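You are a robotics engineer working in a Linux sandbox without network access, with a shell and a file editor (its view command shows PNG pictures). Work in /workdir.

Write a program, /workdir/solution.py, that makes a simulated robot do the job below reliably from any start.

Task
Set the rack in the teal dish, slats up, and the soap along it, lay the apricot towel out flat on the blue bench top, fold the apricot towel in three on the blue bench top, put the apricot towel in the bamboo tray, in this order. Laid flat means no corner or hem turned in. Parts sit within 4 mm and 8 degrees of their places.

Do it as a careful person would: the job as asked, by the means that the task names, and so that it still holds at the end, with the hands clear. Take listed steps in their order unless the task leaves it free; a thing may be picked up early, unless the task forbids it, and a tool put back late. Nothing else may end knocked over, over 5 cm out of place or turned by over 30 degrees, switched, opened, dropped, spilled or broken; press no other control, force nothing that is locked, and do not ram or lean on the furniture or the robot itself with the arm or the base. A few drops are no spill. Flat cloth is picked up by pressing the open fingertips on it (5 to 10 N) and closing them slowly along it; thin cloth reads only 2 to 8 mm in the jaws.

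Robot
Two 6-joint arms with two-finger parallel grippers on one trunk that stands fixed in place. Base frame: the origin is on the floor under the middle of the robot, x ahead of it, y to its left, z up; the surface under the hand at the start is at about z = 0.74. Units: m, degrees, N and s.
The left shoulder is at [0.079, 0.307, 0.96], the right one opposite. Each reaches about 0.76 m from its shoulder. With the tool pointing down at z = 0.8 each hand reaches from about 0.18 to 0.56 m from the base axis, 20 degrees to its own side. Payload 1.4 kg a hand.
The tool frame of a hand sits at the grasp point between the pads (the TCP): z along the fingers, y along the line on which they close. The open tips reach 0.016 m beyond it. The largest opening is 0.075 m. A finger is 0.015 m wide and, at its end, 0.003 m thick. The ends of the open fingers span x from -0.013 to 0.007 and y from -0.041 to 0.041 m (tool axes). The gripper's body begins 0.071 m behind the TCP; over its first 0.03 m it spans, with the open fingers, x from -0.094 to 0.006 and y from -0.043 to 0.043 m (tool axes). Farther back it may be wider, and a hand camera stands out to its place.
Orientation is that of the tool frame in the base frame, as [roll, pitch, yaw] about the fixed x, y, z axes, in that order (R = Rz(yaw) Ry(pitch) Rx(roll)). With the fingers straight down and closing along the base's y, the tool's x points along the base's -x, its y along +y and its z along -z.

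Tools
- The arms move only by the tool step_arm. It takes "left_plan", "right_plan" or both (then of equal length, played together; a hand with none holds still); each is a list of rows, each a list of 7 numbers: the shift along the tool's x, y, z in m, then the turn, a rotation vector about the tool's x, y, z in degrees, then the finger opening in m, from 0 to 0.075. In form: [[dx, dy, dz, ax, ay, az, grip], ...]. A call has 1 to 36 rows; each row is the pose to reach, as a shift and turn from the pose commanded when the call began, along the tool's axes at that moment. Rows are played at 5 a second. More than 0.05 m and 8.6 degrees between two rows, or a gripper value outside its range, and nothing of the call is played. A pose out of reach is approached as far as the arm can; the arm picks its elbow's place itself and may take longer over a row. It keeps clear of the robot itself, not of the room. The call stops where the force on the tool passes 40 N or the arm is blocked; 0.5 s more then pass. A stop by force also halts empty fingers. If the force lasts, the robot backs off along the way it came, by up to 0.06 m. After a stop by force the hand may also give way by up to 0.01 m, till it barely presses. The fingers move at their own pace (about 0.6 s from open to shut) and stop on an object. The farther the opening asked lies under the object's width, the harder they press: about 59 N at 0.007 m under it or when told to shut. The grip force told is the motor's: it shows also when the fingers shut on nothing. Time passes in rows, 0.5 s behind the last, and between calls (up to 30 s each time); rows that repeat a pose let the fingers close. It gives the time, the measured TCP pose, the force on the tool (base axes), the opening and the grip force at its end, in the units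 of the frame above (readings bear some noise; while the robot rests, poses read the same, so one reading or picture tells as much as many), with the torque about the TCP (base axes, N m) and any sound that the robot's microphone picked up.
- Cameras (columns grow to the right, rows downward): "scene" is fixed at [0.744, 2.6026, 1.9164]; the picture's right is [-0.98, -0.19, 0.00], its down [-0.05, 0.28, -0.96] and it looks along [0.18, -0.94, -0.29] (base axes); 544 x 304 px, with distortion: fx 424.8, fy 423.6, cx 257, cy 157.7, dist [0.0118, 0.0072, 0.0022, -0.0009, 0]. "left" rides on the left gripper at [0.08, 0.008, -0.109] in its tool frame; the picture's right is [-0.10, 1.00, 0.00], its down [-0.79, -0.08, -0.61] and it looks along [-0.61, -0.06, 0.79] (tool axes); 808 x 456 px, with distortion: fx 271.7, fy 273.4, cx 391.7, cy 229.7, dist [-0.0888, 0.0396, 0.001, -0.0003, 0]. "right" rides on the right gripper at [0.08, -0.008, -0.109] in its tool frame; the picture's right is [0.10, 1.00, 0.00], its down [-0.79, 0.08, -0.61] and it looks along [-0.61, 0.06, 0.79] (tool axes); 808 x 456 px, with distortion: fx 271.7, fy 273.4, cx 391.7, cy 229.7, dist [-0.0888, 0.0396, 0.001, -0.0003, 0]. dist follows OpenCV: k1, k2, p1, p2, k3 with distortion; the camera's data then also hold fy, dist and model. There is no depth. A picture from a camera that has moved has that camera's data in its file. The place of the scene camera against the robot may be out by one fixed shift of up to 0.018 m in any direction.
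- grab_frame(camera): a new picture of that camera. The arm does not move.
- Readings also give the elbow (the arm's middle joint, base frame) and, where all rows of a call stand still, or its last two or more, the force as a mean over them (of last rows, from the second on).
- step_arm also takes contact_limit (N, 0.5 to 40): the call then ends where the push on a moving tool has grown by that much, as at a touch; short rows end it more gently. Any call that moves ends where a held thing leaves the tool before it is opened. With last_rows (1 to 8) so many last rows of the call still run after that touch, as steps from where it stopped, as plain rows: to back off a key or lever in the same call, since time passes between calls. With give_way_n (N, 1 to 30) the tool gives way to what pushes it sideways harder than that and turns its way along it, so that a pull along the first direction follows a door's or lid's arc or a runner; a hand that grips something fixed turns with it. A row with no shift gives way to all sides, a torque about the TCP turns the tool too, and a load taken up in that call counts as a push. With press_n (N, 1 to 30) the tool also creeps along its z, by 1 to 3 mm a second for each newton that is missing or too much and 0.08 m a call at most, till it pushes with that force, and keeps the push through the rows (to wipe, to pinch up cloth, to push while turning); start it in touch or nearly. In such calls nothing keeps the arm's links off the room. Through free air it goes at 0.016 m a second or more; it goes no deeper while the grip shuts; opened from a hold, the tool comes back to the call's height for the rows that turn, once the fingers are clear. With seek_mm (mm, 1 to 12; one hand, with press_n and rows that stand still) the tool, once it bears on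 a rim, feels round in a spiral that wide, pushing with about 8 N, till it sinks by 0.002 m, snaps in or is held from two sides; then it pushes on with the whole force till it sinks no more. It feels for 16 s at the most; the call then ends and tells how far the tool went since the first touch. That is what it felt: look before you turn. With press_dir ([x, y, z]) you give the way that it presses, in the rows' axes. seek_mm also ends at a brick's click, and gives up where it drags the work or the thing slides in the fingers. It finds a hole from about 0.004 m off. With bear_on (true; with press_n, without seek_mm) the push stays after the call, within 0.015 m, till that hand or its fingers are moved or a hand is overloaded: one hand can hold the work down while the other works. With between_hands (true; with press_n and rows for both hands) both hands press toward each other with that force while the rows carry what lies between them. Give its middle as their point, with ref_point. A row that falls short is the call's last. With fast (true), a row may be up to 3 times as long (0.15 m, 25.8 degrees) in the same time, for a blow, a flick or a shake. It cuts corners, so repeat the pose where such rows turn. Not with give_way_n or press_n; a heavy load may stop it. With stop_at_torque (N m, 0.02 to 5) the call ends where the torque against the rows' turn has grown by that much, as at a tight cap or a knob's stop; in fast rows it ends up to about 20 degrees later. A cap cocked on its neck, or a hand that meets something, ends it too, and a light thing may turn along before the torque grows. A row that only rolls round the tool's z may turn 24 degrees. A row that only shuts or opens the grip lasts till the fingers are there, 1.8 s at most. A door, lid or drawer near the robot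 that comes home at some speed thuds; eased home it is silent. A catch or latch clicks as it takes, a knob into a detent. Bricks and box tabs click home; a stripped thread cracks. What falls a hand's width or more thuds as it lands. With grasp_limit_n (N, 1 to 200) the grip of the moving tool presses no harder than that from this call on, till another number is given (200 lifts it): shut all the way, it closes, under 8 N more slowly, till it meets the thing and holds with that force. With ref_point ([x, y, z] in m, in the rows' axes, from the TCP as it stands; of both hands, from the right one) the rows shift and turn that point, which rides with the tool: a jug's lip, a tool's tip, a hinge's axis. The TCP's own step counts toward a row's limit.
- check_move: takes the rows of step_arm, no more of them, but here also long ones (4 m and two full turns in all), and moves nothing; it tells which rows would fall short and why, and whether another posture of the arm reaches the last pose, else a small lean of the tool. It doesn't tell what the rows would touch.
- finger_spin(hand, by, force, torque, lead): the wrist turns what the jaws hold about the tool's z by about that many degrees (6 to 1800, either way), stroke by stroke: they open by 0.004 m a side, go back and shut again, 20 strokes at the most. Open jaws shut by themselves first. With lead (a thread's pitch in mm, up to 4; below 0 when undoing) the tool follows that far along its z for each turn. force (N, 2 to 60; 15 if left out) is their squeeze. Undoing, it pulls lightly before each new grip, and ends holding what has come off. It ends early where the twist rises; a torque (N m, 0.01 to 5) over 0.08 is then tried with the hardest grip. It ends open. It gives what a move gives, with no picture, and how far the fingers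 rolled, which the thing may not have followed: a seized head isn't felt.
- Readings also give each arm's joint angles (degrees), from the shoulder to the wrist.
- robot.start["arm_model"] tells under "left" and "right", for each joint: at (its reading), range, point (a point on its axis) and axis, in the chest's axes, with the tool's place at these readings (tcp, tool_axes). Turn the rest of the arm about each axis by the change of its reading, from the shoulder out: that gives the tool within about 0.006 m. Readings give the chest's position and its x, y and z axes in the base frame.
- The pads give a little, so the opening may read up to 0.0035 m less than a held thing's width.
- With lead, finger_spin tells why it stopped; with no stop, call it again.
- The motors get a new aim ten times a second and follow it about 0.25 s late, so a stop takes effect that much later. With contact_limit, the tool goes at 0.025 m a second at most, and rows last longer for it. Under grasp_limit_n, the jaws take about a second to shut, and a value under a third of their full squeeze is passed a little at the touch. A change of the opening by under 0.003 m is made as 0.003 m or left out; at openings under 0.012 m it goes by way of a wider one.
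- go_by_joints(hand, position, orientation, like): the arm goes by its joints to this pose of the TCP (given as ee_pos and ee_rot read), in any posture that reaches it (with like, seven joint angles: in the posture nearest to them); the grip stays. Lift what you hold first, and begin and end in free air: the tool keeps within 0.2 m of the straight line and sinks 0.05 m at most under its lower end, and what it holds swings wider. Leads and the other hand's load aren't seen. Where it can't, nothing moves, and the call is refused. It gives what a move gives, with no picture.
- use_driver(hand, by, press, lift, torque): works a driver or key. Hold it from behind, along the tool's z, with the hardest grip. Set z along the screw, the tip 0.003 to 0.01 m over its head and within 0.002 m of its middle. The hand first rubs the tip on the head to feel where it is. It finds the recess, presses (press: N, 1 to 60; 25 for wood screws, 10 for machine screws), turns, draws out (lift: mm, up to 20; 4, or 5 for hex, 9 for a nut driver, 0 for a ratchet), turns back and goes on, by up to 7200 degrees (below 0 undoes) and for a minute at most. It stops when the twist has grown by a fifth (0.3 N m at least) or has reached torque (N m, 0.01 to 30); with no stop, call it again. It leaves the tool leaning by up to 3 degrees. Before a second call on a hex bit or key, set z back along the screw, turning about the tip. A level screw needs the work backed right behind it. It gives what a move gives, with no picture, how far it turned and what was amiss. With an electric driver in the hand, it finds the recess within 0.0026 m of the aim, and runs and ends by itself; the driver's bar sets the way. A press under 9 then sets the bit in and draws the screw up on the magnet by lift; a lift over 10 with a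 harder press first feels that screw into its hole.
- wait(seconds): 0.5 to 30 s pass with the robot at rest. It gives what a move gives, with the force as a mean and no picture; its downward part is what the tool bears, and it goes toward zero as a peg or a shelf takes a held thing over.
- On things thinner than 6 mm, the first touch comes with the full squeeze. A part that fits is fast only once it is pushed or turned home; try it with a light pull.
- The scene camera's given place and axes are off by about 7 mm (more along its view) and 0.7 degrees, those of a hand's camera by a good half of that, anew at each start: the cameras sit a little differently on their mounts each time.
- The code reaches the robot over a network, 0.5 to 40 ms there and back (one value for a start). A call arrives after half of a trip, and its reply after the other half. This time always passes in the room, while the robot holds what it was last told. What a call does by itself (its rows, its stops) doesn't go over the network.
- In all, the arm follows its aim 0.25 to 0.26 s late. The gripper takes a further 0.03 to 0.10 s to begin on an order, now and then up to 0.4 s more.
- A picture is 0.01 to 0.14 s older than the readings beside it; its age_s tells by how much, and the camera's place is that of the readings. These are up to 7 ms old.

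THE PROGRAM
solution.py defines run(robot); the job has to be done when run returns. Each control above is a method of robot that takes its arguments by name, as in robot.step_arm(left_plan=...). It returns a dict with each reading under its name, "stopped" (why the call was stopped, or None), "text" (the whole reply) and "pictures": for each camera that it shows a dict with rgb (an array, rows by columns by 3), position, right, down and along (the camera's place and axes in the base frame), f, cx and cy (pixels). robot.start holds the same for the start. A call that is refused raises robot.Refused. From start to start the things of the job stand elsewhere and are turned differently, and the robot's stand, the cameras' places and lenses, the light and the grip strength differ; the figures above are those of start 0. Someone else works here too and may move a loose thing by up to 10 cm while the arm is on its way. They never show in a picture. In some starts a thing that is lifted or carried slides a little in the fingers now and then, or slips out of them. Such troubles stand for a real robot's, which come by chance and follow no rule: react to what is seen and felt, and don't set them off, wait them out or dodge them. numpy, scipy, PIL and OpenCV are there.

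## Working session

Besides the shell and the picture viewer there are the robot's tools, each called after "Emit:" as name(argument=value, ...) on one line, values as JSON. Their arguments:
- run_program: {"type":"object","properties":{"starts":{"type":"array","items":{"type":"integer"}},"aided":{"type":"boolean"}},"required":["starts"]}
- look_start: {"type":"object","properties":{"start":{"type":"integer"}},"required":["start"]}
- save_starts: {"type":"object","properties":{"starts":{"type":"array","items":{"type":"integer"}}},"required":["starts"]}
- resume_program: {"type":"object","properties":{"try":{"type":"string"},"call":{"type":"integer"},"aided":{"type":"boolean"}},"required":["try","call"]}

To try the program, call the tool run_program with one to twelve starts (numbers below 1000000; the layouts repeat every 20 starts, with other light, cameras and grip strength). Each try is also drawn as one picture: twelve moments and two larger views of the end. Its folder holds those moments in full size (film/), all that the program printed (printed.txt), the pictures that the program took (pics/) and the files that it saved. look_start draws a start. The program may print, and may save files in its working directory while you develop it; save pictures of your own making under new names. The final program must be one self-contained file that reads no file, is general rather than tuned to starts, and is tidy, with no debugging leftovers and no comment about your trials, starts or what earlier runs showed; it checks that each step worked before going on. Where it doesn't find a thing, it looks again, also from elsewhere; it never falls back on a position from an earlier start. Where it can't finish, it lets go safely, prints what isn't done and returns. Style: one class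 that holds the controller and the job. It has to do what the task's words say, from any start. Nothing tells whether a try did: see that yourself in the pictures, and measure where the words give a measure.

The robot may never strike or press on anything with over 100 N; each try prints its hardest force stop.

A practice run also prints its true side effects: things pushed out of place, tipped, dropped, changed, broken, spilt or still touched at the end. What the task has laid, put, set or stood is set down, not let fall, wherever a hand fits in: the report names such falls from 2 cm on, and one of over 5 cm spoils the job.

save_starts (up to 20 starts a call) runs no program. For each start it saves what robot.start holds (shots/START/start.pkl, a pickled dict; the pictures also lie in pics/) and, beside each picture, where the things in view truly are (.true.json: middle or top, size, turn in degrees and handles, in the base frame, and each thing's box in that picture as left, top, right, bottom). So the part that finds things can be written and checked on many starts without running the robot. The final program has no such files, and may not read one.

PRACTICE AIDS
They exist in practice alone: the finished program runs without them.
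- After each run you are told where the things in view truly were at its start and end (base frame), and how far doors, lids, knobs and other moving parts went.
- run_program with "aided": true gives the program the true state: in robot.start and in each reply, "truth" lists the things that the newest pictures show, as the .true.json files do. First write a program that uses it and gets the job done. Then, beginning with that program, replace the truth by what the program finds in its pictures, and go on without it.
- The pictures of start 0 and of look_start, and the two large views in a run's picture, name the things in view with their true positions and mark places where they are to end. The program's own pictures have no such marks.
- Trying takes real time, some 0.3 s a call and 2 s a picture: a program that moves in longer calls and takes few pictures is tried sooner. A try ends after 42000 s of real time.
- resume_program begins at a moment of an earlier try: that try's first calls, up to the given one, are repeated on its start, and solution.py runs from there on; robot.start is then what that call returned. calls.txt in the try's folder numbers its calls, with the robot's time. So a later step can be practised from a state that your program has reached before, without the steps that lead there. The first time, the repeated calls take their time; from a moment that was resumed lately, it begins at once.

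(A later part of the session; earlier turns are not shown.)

View /tmp/sheet0.png

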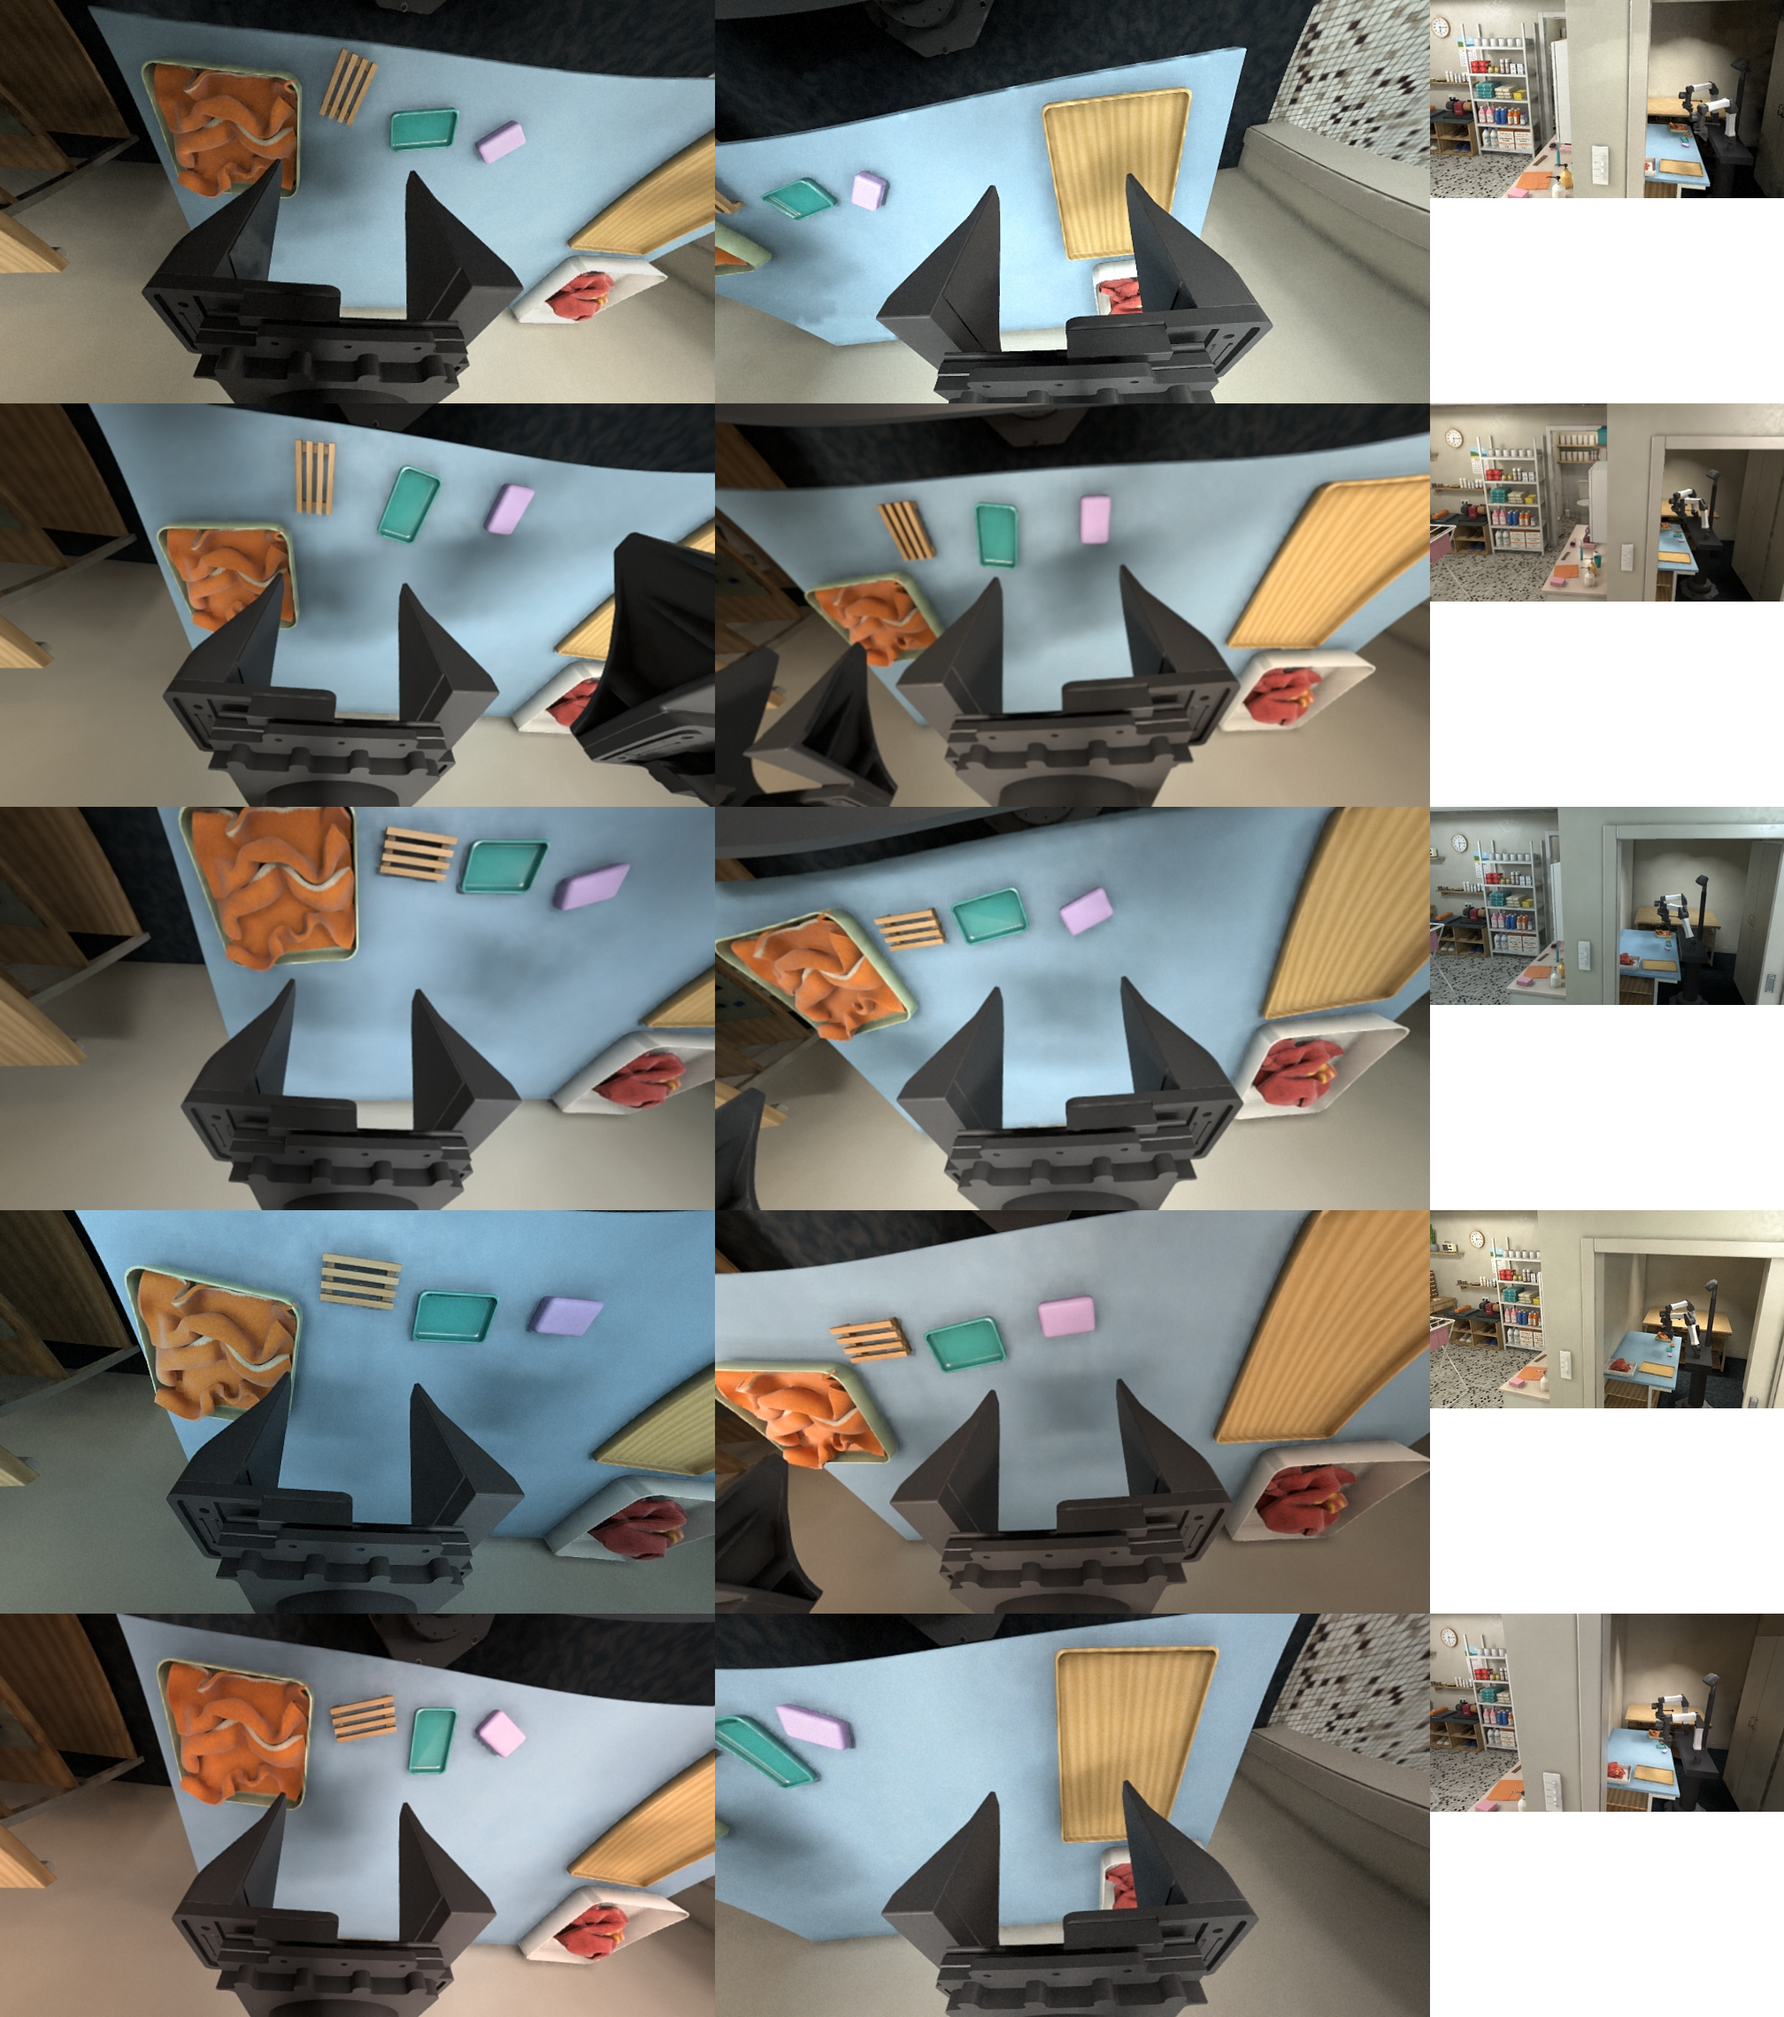

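```bash
cd /workdir; cat > /tmp/m.py <<'E'
from PIL import Image
import pickle
im=Image.new('RGB',(404*4,228*4),'white')
for i,s in enumerate(range(5,20)):
    d=pickle.load(open(f'/workdir/shots/{s}/start.pkl','rb'))
    im.paste(Image.fromarray(d['pictures']['right']['rgb']).resize((404,228),Image.LANCZOS),(404*(i%4),228*(i//4)))
d=pickle.load(open(f'/workdir/shots/6/start.pkl','rb'))
im.paste(Image.fromarray(d['pictures']['scene']['rgb']).resize((404,228),Image.LANCZOS),(404*3,228*3))
im.save('/tmp/sheet.png')
d=pickle.load(open(f'/workdir/shots/4/start.pkl','rb'))
Image.fromarray(d['pictures']['right']['rgb'][30:250,150:370]).resize((880,880),Image.BICUBIC).save('/tmp/z.png')
E
python3 /tmp/m.py
```

```text
(no output)
```

View /tmp/sheet.png

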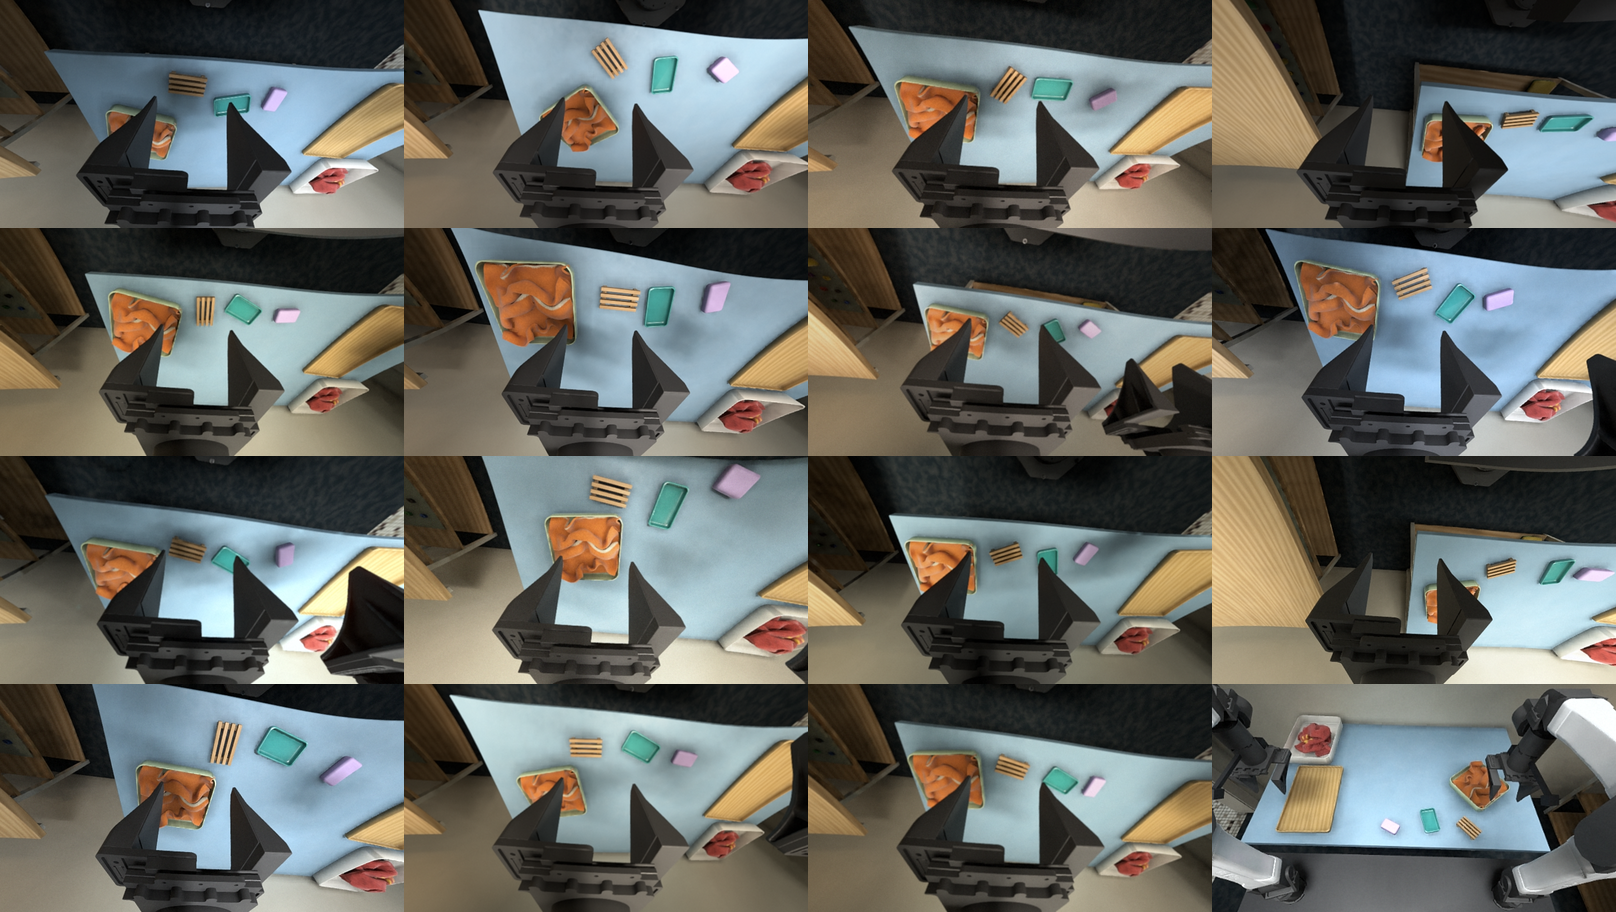

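View /tmp/z.png

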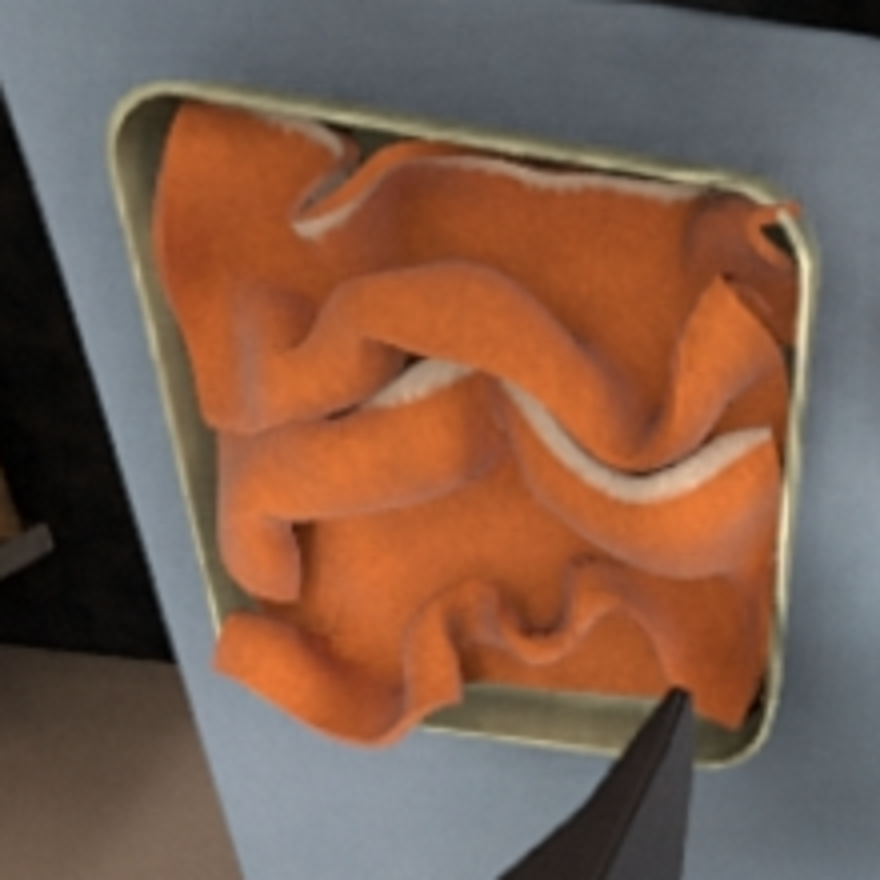

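```bash
mkdir -p /workdir/dev; cd /workdir/dev; cat > common.py <<'E'
import pickle, json, numpy as np, cv2
from scipy.spatial.transform import Rotation as Rot
from scipy.optimize import least_squares
np.set_printoptions(precision=4,suppress=True,linewidth=160)
def camR(p): 
    R=np.array([p['right'],p['down'],p['along']],float).T
    u,s,vt=np.linalg.svd(R); return u@vt
def proj(P,pos,R,p,dist=True):
    q=(np.atleast_2d(P)-pos)@R
    x=q[:,0]/q[:,2]; y=q[:,1]/q[:,2]
    if dist:
        k1,k2,p1,p2,k3=p['dist']; r2=x*x+y*y; f=1+k1*r2+k2*r2*r2+k3*r2**3
        x,y=x*f+2*p1*x*y+p2*(r2+2*x*x), y*f+p1*(r2+2*y*y)+2*p2*x*y
    return np.c_[p['f']*x+p['cx'],p['fy']*y+p['cy']]
def boxpts(t):
    c=np.array(t['centre']); s=np.array(t['size'])/2; a=np.radians(t['yaw'])
    R=np.array([[np.cos(a),-np.sin(a),0],[np.sin(a),np.cos(a),0],[0,0,1]])
    return np.array([c+R@(s*[i,j,k]) for i in(-1,1) for j in(-1,1) for k in(-1,1)])
def fit_true(p,things):
    R0=camR(p); pos0=np.array(p['position'],float)
    T=[t for t in things if 'size' in t and 'centre' in t and 'box' in t]
    def res(x):
        R=Rot.from_rotvec(x[3:]).as_matrix()@R0; out=[]
        for t in T:
            uv=proj(boxpts(t),pos0+x[:3],R,p)
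            b=np.array(t['box'],float); m=np.r_[uv.min(0),uv.max(0)]
            w=((b>-20)&(b<[830,480,830,480])).astype(float)
            if b[0]<-100 or b[2]>900 or b[1]<-100 or b[3]>560: w*=0.1
            out+=list((m-b)*w)
        return np.r_[out,x[:3]/0.05,x[3:]/0.3]
    r=least_squares(res,np.zeros(6),loss='soft_l1')
    return r.x,np.sqrt(np.mean(r.fun[:-6]**2)) if T else 0,len(T)
E
cat > /tmp/t.py <<'E'
import sys; sys.path.insert(0,'/workdir/dev')
from common import *
for s in range(20):
    d=pickle.load(open(f'/workdir/shots/{s}/start.pkl','rb'))
    for c in ['right','left']:
        p=d['pictures'][c]; th=json.load(open(f'/workdir/shots/{s}/pics/000_{c}.true.json'))['things']
        x,rms,n=fit_true(p,th)
        tcp=np.array(d[c+'_ee_pos']); pos=p['position']
        tcp2=pos+x[:3]+Rot.from_rotvec(x[3:]).apply(tcp-pos)
        print(s,c,n,'rms %.2f'%rms,'dpos',(x[:3]*1000).round(1),'drot',np.degrees(x[3:]).round(1),'dtcp',((tcp2-tcp)*1000).round(1), p['f'],p['cx'],p['dist'][:2])
E
python3 /tmp/t.py
```

```text
0 right 5 rms 1.61 dpos [2.1 3.  2.4] drot [ 0.7 -1.8  0.6] dtcp [5.4 5.1 5. ] 271.7 391.7 [-0.0888  0.0396]
0 left 5 rms 2.03 dpos [ -6.9   9.6 -14.5] drot [ 0.2 -1.4 -4.5] dtcp [ -4.9   3.7 -12.6] 271.7 391.7 [-0.0888  0.0396]
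1 right 4 rms 1.59 dpos [ 5.3  3.3 13.7] drot [-0.1  1.3  1.6] dtcp [ 2.6  5.2 11.9] 271.7 391.7 [-0.0888  0.0396]
1 left 4 rms 3.44 dpos [ 6.9 12.7 -0. ] drot [-1.1  1.   1.7] dtcp [ 5.3 13.  -1.2] 271.7 391.7 [-0.0888  0.0396]
2 right 4 rms 1.86 dpos [ 16.8 -11.5   8.6] drot [ 2.3  2.5 -1. ] dtcp [12.1 -8.4  5.6] 271.7 391.7 [-0.0888  0.0396]
2 left 4 rms 2.76 dpos [-1.6 20.9  3.8] drot [ 0.1  1.5 -2.8] dtcp [-4.9 17.3  1.8] 271.7 391.7 [-0.0888  0.0396]
3 right 5 rms 2.87 dpos [-28.1 -11.7   3.4] drot [ 0.1 -4.5  0.4] dtcp [-19.8 -10.9  10.1] 271.7 391.7 [-0.0888  0.0396]
3 left 5 rms 1.38 dpos [10.3 -0.5 17. ] drot [ 1.1  3.3 -1.4] dtcp [ 3.7 -0.4 12.4] 271.7 391.7 [-0.0888  0.0396]
4 right 5 rms 1.88 dpos [-9.7  1.4 11.5] drot [-1.1  2.6  2.5] dtcp [-15.    2.7   7.8] 271.7 391.7 [-0.0888  0.0396]
4 left 5 rms 2.56 dpos [14.6 -1.7  2.4] drot [ 1.9  0.5 -0.9] dtcp [13.6  0.7  1.5] 271.7 391.7 [-0.0888  0.0396]
5 right 5 rms 2.18 dpos [-12.3   1.5 -10.8] drot [ 4.  -3.2 -1.8] dtcp [-6.   6.2 -5.4] 271.7 391.7 [-0.0888  0.0396]
5 left 5 rms 2.03 dpos [  4.9 -12.3  19.2] drot [0.5 2.6 0.9] dtcp [ -0.1 -10.   15.5] 271.7 391.7 [-0.0888  0.0396]
6 right 5 rms 3.11 dpos [-23.4  -1.1   0.8] drot [-0.3 -1.2 -1. ] dtcp [-21.1  -3.1   2.5] 271.7 391.7 [-0.0888  0.0396]
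6 left 5 rms 2.35 dpos [-3.4 -5.5  2.5] drot [ 2.1 -1.   0.6] dtcp [-1.4 -0.6  3.9] 271.7 391.7 [-0.0888  0.0396]
7 right 5 rms 1.74 dpos [-14.9  -2.4  -4.5] drot [ 3.2 -4.1  0.5] dtcp [-7.3  4.3  2. ] 271.7 391.7 [-0.0888  0.0396]
7 left 5 rms 4.76 dpos [-5.4 -6.7 -4.3] drot [3.2 0.1 0.2] dtcp [-5.6 -0.3 -4.7] 271.7 391.7 [-0.0888  0.0396]
8 right 5 rms 2.60 dpos [-25.6  -6.9  -7.6] drot [-2.2 -4.7 -1.5] dtcp [-16.8 -13.2  -0.9] 271.7 391.7 [-0.0888  0.0396]
8 left 5 rms 3.06 dpos [-1.6 -1.6  2.6] drot [-1.2  1.8  1.7] dtcp [-5.  -1.6  0.2] 271.7 391.7 [-0.0888  0.0396]
9 right 5 rms 1.87 dpos [-32.5  -6.1  -7. ] drot [ 1.7 -5.6 -1. ] dtcp [-22.1  -4.5   1.6] 271.7 391.7 [-0.0888  0.0396]
9 left 5 rms 2.42 dpos [-3.2 -0.1  3.7] drot [-2.   1.3  2.1] dtcp [-5.5 -1.   2.2] 271.7 391.7 [-0.0888  0.0396]
10 right 4 rms 1.11 dpos [16.3 -5.9 18.3] drot [-1.3  5.   2.8] dtcp [ 6.  -4.9 11.6] 271.7 391.7 [-0.0888  0.0396]
10 left 4 rms 1.64 dpos [-49.3 -23.5   2. ] drot [ 6.  -7.6 -1.1] dtcp [-35.5 -14.4  13.4] 271.7 391.7 [-0.0888  0.0396]
11 right 4 rms 2.08 dpos [-26.1  -3.  -14.8] drot [-1.  -6.3  1.6] dtcp [-14.9  -2.4  -5.4] 271.7 391.7 [-0.0888  0.0396]
11 left 4 rms 2.59 dpos [ 9.4  4.9 11.2] drot [0.3 4.1 1.9] dtcp [1.6 8.  5.7] 271.7 391.7 [-0.0888  0.0396]
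12 right 4 rms 1.94 dpos [-40.1   1.9  -6.1] drot [-2.  -5.4  0.1] dtcp [-30.2  -1.7   1.6] 271.7 391.7 [-0.0888  0.0396]
12 left 4 rms 2.51 dpos [-0.4  9.6  6.7] drot [-3.6 -0.9 -1.1] dtcp [1.  1.1 8.6] 271.7 391.7 [-0.0888  0.0396]
13 right 4 rms 2.69 dpos [-82.3  -1.1 -60.4] drot [  1.  -17.6   1.1] dtcp [-53.    2.4 -31.2] 271.7 391.7 [-0.0888  0.0396]
13 left 4 rms 3.48 dpos [ 6.6  8.1 17.2] drot [-0.   3.2 -2.6] dtcp [-0.1  4.7 13. ] 271.7 391.7 [-0.0888  0.0396]
14 right 4 rms 2.13 dpos [ 4.7 -0.9  9.8] drot [-2.1  3.9 -0.8] dtcp [-2.9 -5.9  4.4] 271.7 391.7 [-0.0888  0.0396]
14 left 4 rms 2.57 dpos [-3.3 10.2  0. ] drot [0.5 0.9 1.2] dtcp [-4.9 12.9 -1.3] 271.7 391.7 [-0.0888  0.0396]
15 right 4 rms 2.52 dpos [-8.5 -6.6  5. ] drot [-0.2  0.2 -0.9] dtcp [-8.8 -8.2  4.7] 271.7 391.7 [-0.0888  0.0396]
15 left 4 rms 2.53 dpos [ -5.4 -13.   27.8] drot [-0.1  1.   2.9] dtcp [-7.  -9.2 26.4] 271.7 391.7 [-0.0888  0.0396]
16 right 4 rms 2.12 dpos [ 1.8 -6.5 44.2] drot [-1.1  3.3 -2.3] dtcp [ -4.4 -11.8  39.7] 271.7 391.7 [-0.0888  0.0396]
16 left 4 rms 1.85 dpos [-0.8 -3.7  4. ] drot [-2.   0.9 -0.4] dtcp [-2.7 -8.1  3.1] 271.7 391.7 [-0.0888  0.0396]
17 right 4 rms 3.26 dpos [ -8.1 -14.5  -1.3] drot [ 0.  -0.3  2.2] dtcp [ -7.8 -11.3  -0.8] 271.7 391.7 [-0.0888  0.0396]
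17 left 4 rms 4.03 dpos [ 8.8  6.8 -2.9] drot [-2.4 -0.3 -0. ] dtcp [ 9.4  2.2 -2. ] 271.7 391.7 [-0.0888  0.0396]
18 right 4 rms 2.15 dpos [-20.9   5.8   4.8] drot [ 1.  -3.9 -0.9] dtcp [-13.6   6.3  10.5] 271.7 391.7 [-0.0888  0.0396]
18 left 4 rms 6.97 dpos [-42.9   3.6  -6.4] drot [-3.  -5.6 -1.7] dtcp [-32.9  -4.5   2.5] 271.7 391.7 [-0.0888  0.0396]
19 right 5 rms 1.87 dpos [6.5 0.9 9. ] drot [-1.7 -0.7  1.4] dtcp [ 7.7 -0.2  9.9] 271.7 391.7 [-0.0888  0.0396]
19 left 5 rms 1.96 dpos [ 0.6 -1.5  4.6] drot [-0.2 -1.8 -0.8] dtcp [ 3.8 -3.1  7.2] 271.7 391.7 [-0.0888  0.0396]
```

```bash
cd /workdir/dev; cat >> common.py <<'E'
def topview(p,z=0.74,x0=0.1,x1=1.05,y0=-0.65,y1=0.85,res=0.0015,dx=None):
    xs=np.arange(x1,x0,-res); ys=np.arange(y1,y0,-res)
    X,Y=np.meshgrid(xs,ys,indexing='ij'); P=np.c_[X.ravel(),Y.ravel(),np.full(X.size,z)]
    R=camR(p); pos=np.array(p['position'],float)
    if dx is not None: R=Rot.from_rotvec(dx[3:]).as_matrix()@R; pos=pos+dx[:3]
    uv=proj(P,pos,R,p); q=(P-pos)@R
    bad=(q[:,2]<0.01)|(np.hypot(q[:,0],q[:,1])>2.0*q[:,2]); uv[bad]=-10
    return cv2.remap(p['rgb'],uv[:,0].reshape(X.shape).astype('f4'),uv[:,1].reshape(X.shape).astype('f4'),cv2.INTER_LINEAR)
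E
cat > /tmp/t.py <<'E'
import sys; sys.path.insert(0,'/workdir/dev')
from common import *
from PIL import Image
ims=[]
for s,c in [(0,'right'),(1,'left')]:
    d=pickle.load(open(f'/workdir/shots/{s}/start.pkl','rb'))
    p=d['pictures'][c]; th=json.load(open(f'/workdir/shots/{s}/pics/000_{c}.true.json'))['things']
    x,rms,n=fit_true(p,th)
    ims.append(np.hstack([topview(p,res=0.002),topview(p,dx=x,res=0.002)]))
Image.fromarray(np.vstack(ims)).save('/tmp/z.png')
E
python3 /tmp/t.py
```

```text
(no output)
```

View /tmp/z.png

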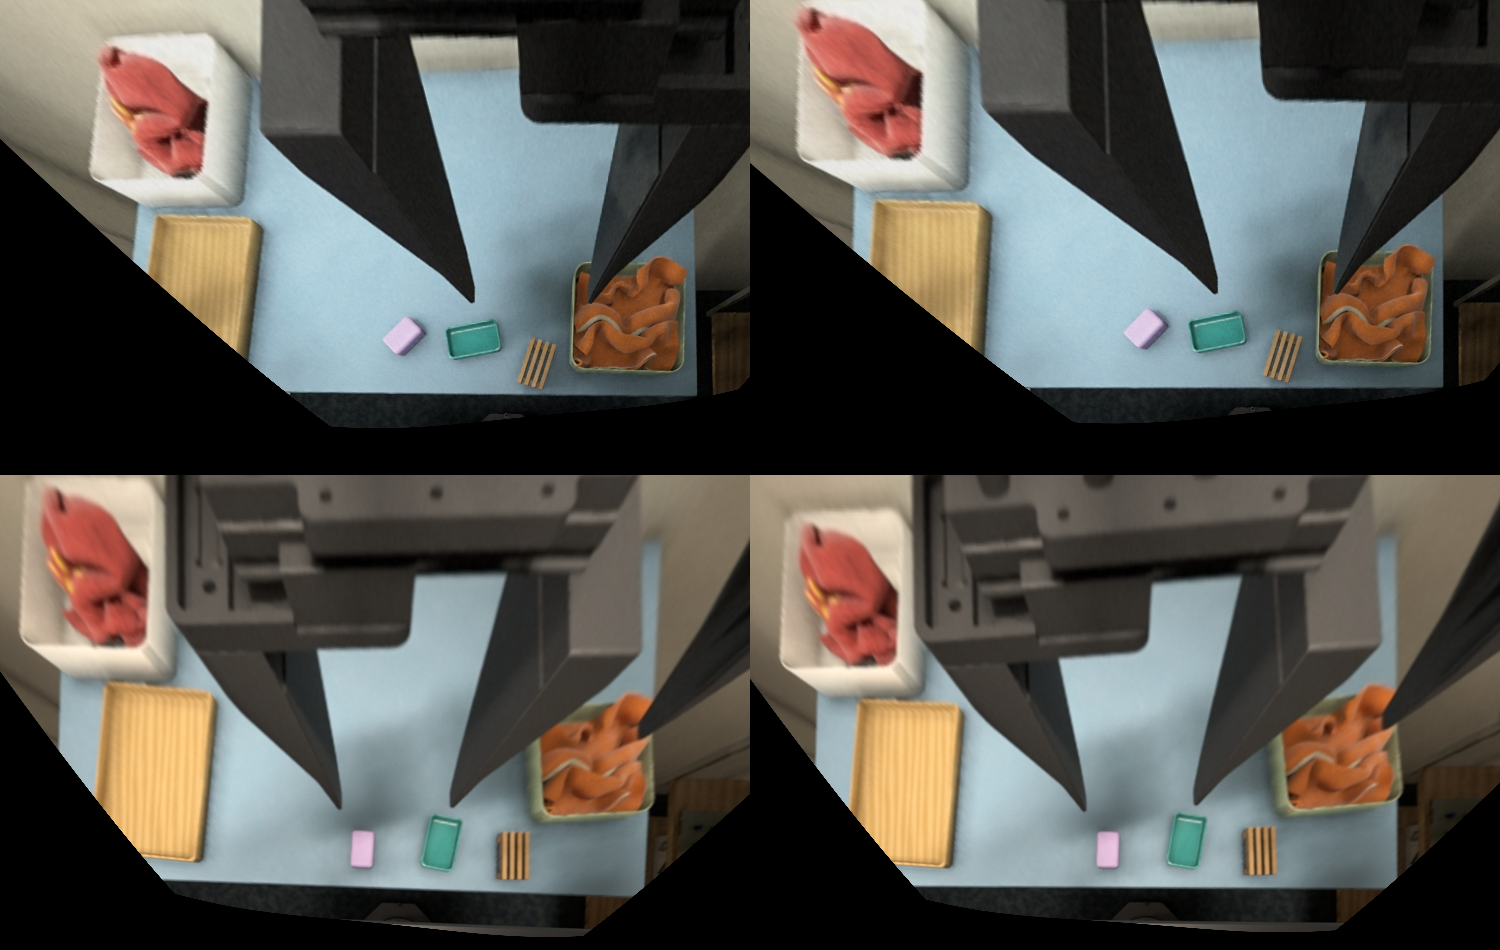

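```bash
cd /workdir/dev; cat > /tmp/t.py <<'E'
import sys; sys.path.insert(0,'/workdir/dev')
from common import *
d=pickle.load(open(f'/workdir/shots/0/start.pkl','rb'))
for h in ['left','right']:
    m=d['arm_model'][h]
    idx=[0,1,3,4,5,6]
    at=np.array(m['at'])[idx]; pt=np.array(m['point'])[idx]; ax=np.array(m['axis'])[idx]; ax/=np.linalg.norm(ax,axis=1)[:,None]
    def fk(q,allp=False):
        R=np.eye(3); t=np.zeros(3); P=[];A=[]
        for i in range(6):
            P.append(R@pt[i]+t);A.append(R@ax[i])
            Ri=Rot.from_rotvec(ax[i]*np.radians(q[i]-at[i])).as_matrix()
            t=t+R@(pt[i]-Ri@pt[i]); R=R@Ri
        return R@np.array(m['tcp'])+t,R@np.array(m['tool_axes']).T,np.array(P),np.array(A)
    p,R,P,A=fk([0,0,90,90,90,0])
    print(h,p,'\n',R,'\n',np.c_[P,A])
E
python3 /tmp/t.py
```

```text
left [0.2811 0.3    0.0837] 
 [[-1.     -0.0001 -0.0001]
 [-0.0001  1.     -0.0001]
 [ 0.     -0.0001 -1.    ]] 
 [[ 0.06    0.3    -0.0409  0.      0.     -1.    ]
 [ 0.08    0.3     0.     -0.0001  1.      0.    ]
 [ 0.08    0.3     0.264  -0.0001  1.      0.    ]
 [ 0.325   0.3     0.324  -0.0001  1.      0.    ]
 [ 0.3645  0.3     0.25    1.      0.0001 -0.    ]
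 [ 0.325   0.3     0.2147  0.0001  0.0001  1.    ]]
right [ 0.281  -0.3     0.0837] 
 [[-1.      0.      0.0001]
 [-0.0001  1.      0.    ]
 [-0.0001  0.     -1.    ]] 
 [[ 0.06   -0.3    -0.0409  0.      0.      1.    ]
 [ 0.08   -0.3    -0.     -0.      1.      0.    ]
 [ 0.08   -0.3     0.264  -0.      1.     -0.    ]
 [ 0.3249 -0.3     0.3241 -0.      1.     -0.    ]
 [ 0.3645 -0.3     0.25   -1.     -0.     -0.0001]
 [ 0.325  -0.2999  0.2147  0.0001  0.     -1.    ]]
```

```bash
cd /workdir/dev; cat > kin.py <<'E'
import numpy as np
from scipy.spatial.transform import Rotation as Rot
LO=np.array([-148,-88,2,-88,2,-118.]); HI=np.array([173,118,175,88,178,118.])
def Rx(a): c,s=np.cos(a),np.sin(a); return np.array([[1,0,0],[0,c,-s],[0,s,c]])
def Ry(a): c,s=np.cos(a),np.sin(a); return np.array([[c,0,s],[0,1,0],[-s,0,c]])
def Rz(a): c,s=np.cos(a),np.sin(a); return np.array([[c,-s,0],[s,c,0],[0,0,1]])
DOWN=np.diag([-1.,1,-1])
def fk(h,q):
    s=1 if h=='left' else -1
    q=np.radians(q); R=Rz(-s*q[0]); p=np.array([.06,s*.3,.96])+R@[.02,0,0]
    R=R@Ry(q[1]); p=p+R@[0,0,.264]
    R=R@Ry(q[2]-np.pi/2); p=p+R@[.245,0,.06]
    R=R@Ry(q[3]-np.pi/2); p=p+R@[0,0,-.074]
    R=R@Rx(s*(q[4]-np.pi/2))@Rz(s*q[5])
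    return p+R@[-.044,0,-.1663],R@DOWN
def ik(h,p,R):
    s=1 if h=='left' else -1
    M=R@DOWN; w=p-M@[-.044,0,-.1663]-[.06,s*.3,.96]
    a=np.arctan2(w[1],w[0]); N=Rz(-a)@M
    b=np.arcsin(np.clip(-N[1,2],-1,1)); ph=np.arctan2(N[0,2],N[2,2]); c=np.arctan2(N[1,0],N[1,1])
    r=np.hypot(w[0],w[1])-.02+.074*np.sin(ph); z=w[2]+.074*np.cos(ph)
    L1=.264;L2=np.hypot(.245,.06);d=np.hypot(r,z)
    if d>L1+L2 or d<abs(L1-L2): return None,d
    e=np.arccos((d*d-L1*L1-L2*L2)/(2*L1*L2)); q2=np.arctan2(r,z)-np.arctan2(L2*np.sin(e),L1+L2*np.cos(e))
    q3=e+np.arctan2(.06,.245); q4=ph-q2-q3+np.pi
    return np.degrees([-s*a,q2,q3,q4,np.pi/2+s*b,s*c]),d
def ok(h,p,R,m=2,dm=.505):
    q,d=ik(h,np.array(p,float),R)
    return q is not None and d<dm and (q>LO+m).all() and (q<HI-m).all()
if __name__=='__main__':
    print(fk('left',[-21.5,5.9,94.2,80.1,90.7,-21.3]),fk('right',[13.6,9.9,89.1,81.0,89.6,13.7]))
    for h in ['left','right']:
        print(ik(h,*fk(h,[10,20,80,60,70,30])))
    for z in [.745,.8,.9,1.0,1.1,1.15,1.2,1.3]:
        out=[]
        for t in [-20,0,15,30,45,60,75,90]:
            rs=[r for r in np.arange(0.0,.9,.005) if ok('left',[.06+r,.3,z],Ry(-np.radians(t))@DOWN)]
            out.append('%d:%.2f-%.3f'%(t,min(rs),max(rs)) if rs else '%d:none'%t)
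        print(z,*out)
E
python3 kin.py
```

```text
(array([0.29254349, 0.41096203, 0.99875912]), array([[-0.99996428, -0.00343026, -0.00772507],
       [-0.00350812,  0.99994296,  0.01008768],
       [ 0.00769002,  0.01011442, -0.99991928]])) (array([ 0.32360452, -0.22431164,  1.00078052]), array([[-0.99999712,  0.0017509 , -0.00164159],
       [ 0.00173972,  0.99997546,  0.00678551],
       [ 0.00165343,  0.00678264, -0.99997563]]))
(array([10., 20., 80., 60., 70., 30.]), np.float64(0.43241512216667555))
(array([10., 20., 80., 60., 70., 30.]), np.float64(0.43241512216667555))
0.745 -20:0.00-0.400 0:0.07-0.480 15:0.13-0.540 30:0.20-0.605 45:0.26-0.660 60:0.34-0.705 75:0.48-0.730 90:0.59-0.735
0.8 -20:0.00-0.390 0:0.03-0.470 15:0.09-0.535 30:0.17-0.600 45:0.24-0.660 60:0.30-0.710 75:0.43-0.740 90:0.58-0.750
0.9 -20:0.00-0.320 0:0.00-0.445 15:0.02-0.510 30:0.05-0.575 45:0.12-0.640 60:0.18-0.700 75:0.33-0.740 90:0.48-0.765
1.0 -20:none 0:0.11-0.335 15:0.07-0.455 30:0.06-0.525 45:0.09-0.600 60:0.12-0.670 75:0.20-0.720 90:0.30-0.755
1.1 -20:none 0:none 15:none 30:0.14-0.445 45:0.09-0.530 60:0.12-0.610 75:0.15-0.680 90:0.19-0.730
1.15 -20:none 0:none 15:none 30:0.24-0.345 45:0.12-0.475 60:0.12-0.570 75:0.15-0.650 90:0.17-0.705
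1.2 -20:none 0:none 15:none 30:none 45:0.18-0.400 60:0.12-0.515 75:0.15-0.605 90:0.17-0.675
1.3 -20:none 0:none 15:none 30:none 45:none 60:0.26-0.285 75:0.15-0.480 90:0.17-0.585
```

```bash
cd /workdir; cat > solution.py <<'E'
import numpy as np, os, time, sys
from scipy.spatial.transform import Rotation as Rot
def run(robot):
    print(os.getcwd(), os.path.exists('/workdir/dev/kin.py'), sys.version)
    print([a for a in dir(robot) if not a.startswith('_')])
    t=time.time()
    r=robot.step_arm(right_plan=[[0,0,0.02*i,0,0,0,0.075] for i in range(1,6)])
    print(time.time()-t); print(r['text']); print(r.keys(), list(r['pictures'])); print(r.get('truth'))
    t=time.time()
    r=robot.grab_frame(camera='right')
    print(time.time()-t); print(r['text']); print(r.keys(), list(r['pictures'])); print(r.get('truth'))
    r=robot.check_move(right_plan=[[0,0,-0.3,0,0,0,0.075]])
    print(r['text'], r.keys())
    r=robot.step_arm(right_plan=[[-0.02*i,0.015*i,0,0,0,0,0.075] for i in range(1,7)]+[[-0.12,0.09,0,0,0,0,0.075]]*2)
    print(r['text'])
    r=robot.step_arm(right_plan=[[0,0,0.01*i,0,0,0,0.075] for i in range(1,19)],contact_limit=8)
    print(r['text'])
    r=robot.step_arm(right_plan=[[0,0,0,0,0,0,0.075]]*5,press_n=7)
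    print(r['text'])
    r=robot.step_arm(right_plan=[[0,0,-0.02*i,0,0,0,0.075] for i in range(1,6)])
    print(r['text'])
    r=robot.wait(seconds=1)
    print(r['text'])
E
```

```text
(no output)
```

Emit:
run_program(starts=[0], aided=true)

```text
start 0: the program ran to its end; ended at 16 s after 8 calls; force stops 0; side effects: none; picture: runs/002_start0/film.png
truly, at the start (base frame, m): teal soap dish middle [0.384, -0.089, 0.748], turned 101.0 degrees; slatted soap rack middle [0.335, -0.215, 0.751], turned -17.0 degrees; lavender guest soap middle [0.389, 0.048, 0.752], turned -44.0 degrees; apricot towel middle [0.417, -0.38, 0.76], its own corners [[0.327, -0.283, 0.769], [0.322, -0.463, 0.747], [0.497, -0.479, 0.782], [0.511, -0.29, 0.747]], 31% lying open; blue bench top top [0.628, 0.07, 0.74], turned -90.0 degrees; guest tray top [0.472, 0.482, 0.745], turned -92.0 degrees; towel basket middle [0.419, -0.38, 0.757], turned -92.0 degrees; bamboo tray middle [0.472, 0.482, 0.75], turned -92.0 degrees
truly, at the end (base frame, m): teal soap dish middle [0.384, -0.089, 0.748], turned 101.0 degrees; slatted soap rack middle [0.335, -0.215, 0.751], turned -17.0 degrees; lavender guest soap middle [0.389, 0.048, 0.752], turned -44.0 degrees; apricot towel middle [0.417, -0.38, 0.76], its own corners [[0.327, -0.283, 0.769], [0.322, -0.463, 0.747], [0.497, -0.479, 0.782], [0.511, -0.29, 0.747]], 31% lying open; blue bench top top [0.628, 0.07, 0.74], turned -90.0 degrees; guest tray top [0.472, 0.482, 0.745], turned -92.0 degrees; towel basket middle [0.419, -0.38, 0.757], turned -92.0 degrees; bamboo tray middle [0.472, 0.482, 0.75], turned -92.0 degrees; flush valve board middle [0.638, 0.07, 0.548], turned -90.0 degrees
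ged by as much as was asked; the commanded pose now lies on the row's line, as far along as the tool got
time_s: 12.7
left_ee_pos: [0.2925, 0.4113, 0.9985]
left_ee_rot: [179.4, -0.5, -179.8]
left_wrist_force: [-0.6, 0.1, -0.1]
left_mean force: [0.02, 0.06, -0.02]
left_ft_torque: [0.03, -0.01, 0.01]
left_gripper_width: 0.075
left_grasp_force: 0.0
left_joint angles: [-21.5, 5.9, 0.0, 94.3, 80.1, 90.8, -21.3]
left_elbow: [0.104, 0.317, 1.2229]
right_ee_pos: [0.4475, -0.1324, 0.7568]
right_ee_rot: [179.1, 0.8, 179.8]
right_wrist_force: [-0.8, -0.9, 5.7]
right_mean force: [-1.27, -0.73, 3.74]
right_ft_torque: [-0.18, 0.06, -0.04]
right_gripper_width: 0.075
right_grasp_force: 0.0
right_joint angles: [21.0, 54.4, 0.0, 76.7, 47.8, 89.4, 21.2]
right_elbow: [0.2791, -0.2159, 1.1141]
right joints allow a turn about the tool's z of: [100.0, -140.0]
chest position: [-0.0001, -0.0, 0.96]
chest axes: [[1.0, 0.0, 0.0001], [0.0, 1.0, 0.0], [-0.0001, 0.0, 1.0]]
time_s: 14.3
left_ee_pos: [0.2925, 0.4113, 0.9985]
left_ee_rot: [179.4, -0.5, -179.8]
left_wrist_force: [-0.5, 0.1, 0.4]
left_ft_torque: [0.02, -0.02, -0.02]
left_gripper_width: 0.075
left_grasp_force: 0.0
left_joint angles: [-21.5, 5.9, 0.0, 94.3, 80.1, 90.8, -21.3]
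left_elbow: [0.104, 0.317, 1.2229]
right_ee_pos: [0.4428, -0.1345, 0.836]
right_ee_rot: [179.6, -0.5, 179.9]
right_wrist_force: [-2.7, -0.4, -1.4]
right_ft_torque: [0.01, -0.08, 0.04]
right_gripper_width: 0.075
right_grasp_force: 0.1
right_joint angles: [21.0, 47.6, 0.0, 70.5, 62.3, 89.4, 21.1]
right_elbow: [0.261, -0.223, 1.1379]
right joints allow a turn about the tool's z of: [100.0, -140.0]
chest position: [-0.0, -0.0, 0.96]
chest axes: [[1.0, 0.0, 0.0], [0.0, 1.0, 0.0], [0.0, 0.0, 1.0]]
time_s: 15.8
left_ee_pos: [0.2925, 0.4113, 0.9985]
left_ee_rot: [179.4, -0.5, -179.8]
left_wrist_force: [-1.2, -0.8, -0.2]
left_mean force: [-0.09, -0.02, 0.16]
left_ft_torque: [-0.01, 0.06, 0.01]
left_gripper_width: 0.075
left_grasp_force: 0.0
left_joint angles: [-21.5, 5.9, 0.0, 94.3, 80.1, 90.8, -21.3]
left_elbow: [0.104, 0.317, 1.2229]
right_ee_pos: [0.443, -0.1346, 0.8361]
right_ee_rot: [179.5, -0.5, 179.9]
right_wrist_force: [1.0, 0.5, -1.0]
right_mean force: [0.96, 0.05, -0.91]
right_ft_torque: [-0.02, -0.02, -0.03]
right_gripper_width: 0.075
right_grasp_force: 0.1
right_joint angles: [20.9, 47.5, 0.0, 70.5, 62.2, 89.4, 21.1]
right_elbow: [0.261, -0.223, 1.1379]
chest position: [-0.0, -0.0, 0.96]
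chest axes: [[1.0, 0.0, 0.0], [0.0, 1.0, 0.0], [0.0, 0.0, 1.0]]
```

```bash
cd /workdir; ls -R runs/002_start0 | head -40; cat runs/002_start0/calls.txt | cut -c1-200; grep -v '^left_\|^chest\|elbow' runs/002_start0/printed.txt | cut -c1-400 | head -70
```

```text
runs/002_start0:
calls.txt
film
film.png
pics
printed.txt
solution.py

runs/002_start0/film:
00_0s.png
01_0s.png
02_0s.png
03_11s.png
04_11s.png
05_11s.png
06_11s.png
07_11s.png
08_11s.png
09_16s.png
10_16s.png
11_16s.png

runs/002_start0/pics:
000_left.json
000_left.png
000_right.json
000_right.png
000_scene.json
000_scene.png
002_right.json
002_right.png
1 1.6 s step_arm
2 1.6 s grab_frame
3 1.7 s check_move
4 3.8 s step_arm
5 11.2 s step_arm
6 12.7 s step_arm
7 14.3 s step_arm
8 15.8 s wait
/workdir/runs/002_start0 True 3.13.15 (main, Aug  5 2026, 12:25:43) [GCC 15.3.0]
['Refused', 'start']
3.734372854232788
time_s: 1.6
right_ee_pos: [0.3258, -0.2243, 0.9047]
right_ee_rot: [179.4, 0.5, 179.8]
right_wrist_force: [0.5, 0.2, 2.3]
right_ft_torque: [-0.01, 0.05, 0.01]
right_gripper_width: 0.075
right_grasp_force: 0.1
right_joint angles: [13.5, 12.1, 0.0, 108.5, 58.9, 89.6, 13.7]
right joints allow a turn about the tool's z of: [110.0, -140.0]
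[{'name': 'teal soap dish', 'centre': [0.384, -0.089, 0.748], 'size': [0.104, 0.064, 0.016], 'yaw': 101.0, 'tilt': 0, 'foot_top_z': [0.74, 0.756]}, {'name': 'slatted soap rack', 'centre': [0.335, -0.215, 0.751], 'size': [0.09, 0.05, 0.022], 'yaw': -17.0, 'tilt': 0, 'foot_top_z': [0.74, 0.762]}, {'name': 'lavender guest soap', 'centre': [0.389, 0.048, 0.752], 'size': [0.07, 0.044, 0.024], 'yaw': -4
1.6999402046203613
taken
dict_keys(['stopped', 'text', 'taken', 'truth', 'pictures']) ['right']
[{'name': 'teal soap dish', 'centre': [0.384, -0.089, 0.748], 'size': [0.104, 0.064, 0.016], 'yaw': 101.0, 'tilt': 0, 'foot_top_z': [0.74, 0.756]}, {'name': 'slatted soap rack', 'centre': [0.335, -0.215, 0.751], 'size': [0.09, 0.05, 0.022], 'yaw': -17.0, 'tilt': 0, 'foot_top_z': [0.74, 0.762]}, {'name': 'lavender guest soap', 'centre': [0.389, 0.048, 0.752], 'size': [0.07, 0.044, 0.024], 'yaw': -4
right hand would fall short: row 1 (row 1: joint 4 at its end (1 is at the shoulder); short by 0.171 m and 0.0 degrees; no clear posture reaches the last pose from here) dict_keys(['stopped', 'text', 'right hand would fall short', 'truth', 'pictures'])
time_s: 3.8
right_ee_pos: [0.4427, -0.1351, 0.9046]
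right_ee_rot: [179.3, 0.2, 179.9]
right_wrist_force: [-4.3, -2.3, -1.6]
right_mean force: [-4.5, -2.16, -0.83]
right_ft_torque: [0.0, 0.01, 0.04]
right_gripper_width: 0.075
right_grasp_force: 0.1
right_joint angles: [20.9, 44.1, 0.0, 60.8, 74.7, 89.4, 21.0]
right joints allow a turn about the tool's z of: [100.0, -140.0]
time_s: 11.2
right_ee_pos: [0.4452, -0.1333, 0.7578]
right_ee_rot: [179.3, 0.2, 179.8]
right_wrist_force: [1.0, 0.1, 0.5]
right_ft_torque: [-0.02, 0.06, 0.01]
right_gripper_width: 0.075
right_grasp_force: 0.1
right_joint angles: [21.0, 54.3, 0.0, 76.7, 48.5, 89.4, 21.1]
right joints allow a turn about the tool's z of: [100.0, -140.0]
stopped in row 17 (right hand): the force on the tool changed by as much as was asked; the commanded pose now lies on the row's line, as far along as the tool got
time_s: 12.7
right_ee_pos: [0.4475, -0.1324, 0.7568]
right_ee_rot: [179.1, 0.8, 179.8]
right_wrist_force: [-0.8, -0.9, 5.7]
right_mean force: [-1.27, -0.73, 3.74]
right_ft_torque: [-0.18, 0.06, -0.04]
right_gripper_width: 0.075
right_grasp_force: 0.0
right_joint angles: [21.0, 54.4, 0.0, 76.7, 47.8, 89.4, 21.2]
right joints allow a turn about the tool's z of: [100.0, -140.0]
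time_s: 14.3
right_ee_pos: [0.4428, -0.1345, 0.836]
right_ee_rot: [179.6, -0.5, 179.9]
right_wrist_force: [-2.7, -0.4, -1.4]
right_ft_torque: [0.01, -0.08, 0.04]
right_gripper_width: 0.075
right_grasp_force: 0.1
right_joint angles: [21.0, 47.6, 0.0, 70.5, 62.3, 89.4, 21.1]
right joints allow a turn about the tool's z of: [100.0, -140.0]
time_s: 15.8
right_ee_pos: [0.443, -0.1346, 0.8361]
right_ee_rot: [179.5, -0.5, 179.9]
right_wrist_force: [1.0, 0.5, -1.0]
right_mean force: [0.96, 0.05, -0.91]
right_ft_torque: [-0.02, -0.02, -0.03]
right_gripper_width: 0.075
right_grasp_force: 0.1
right_joint angles: [20.9, 47.5, 0.0, 70.5, 62.2, 89.4, 21.1]
```

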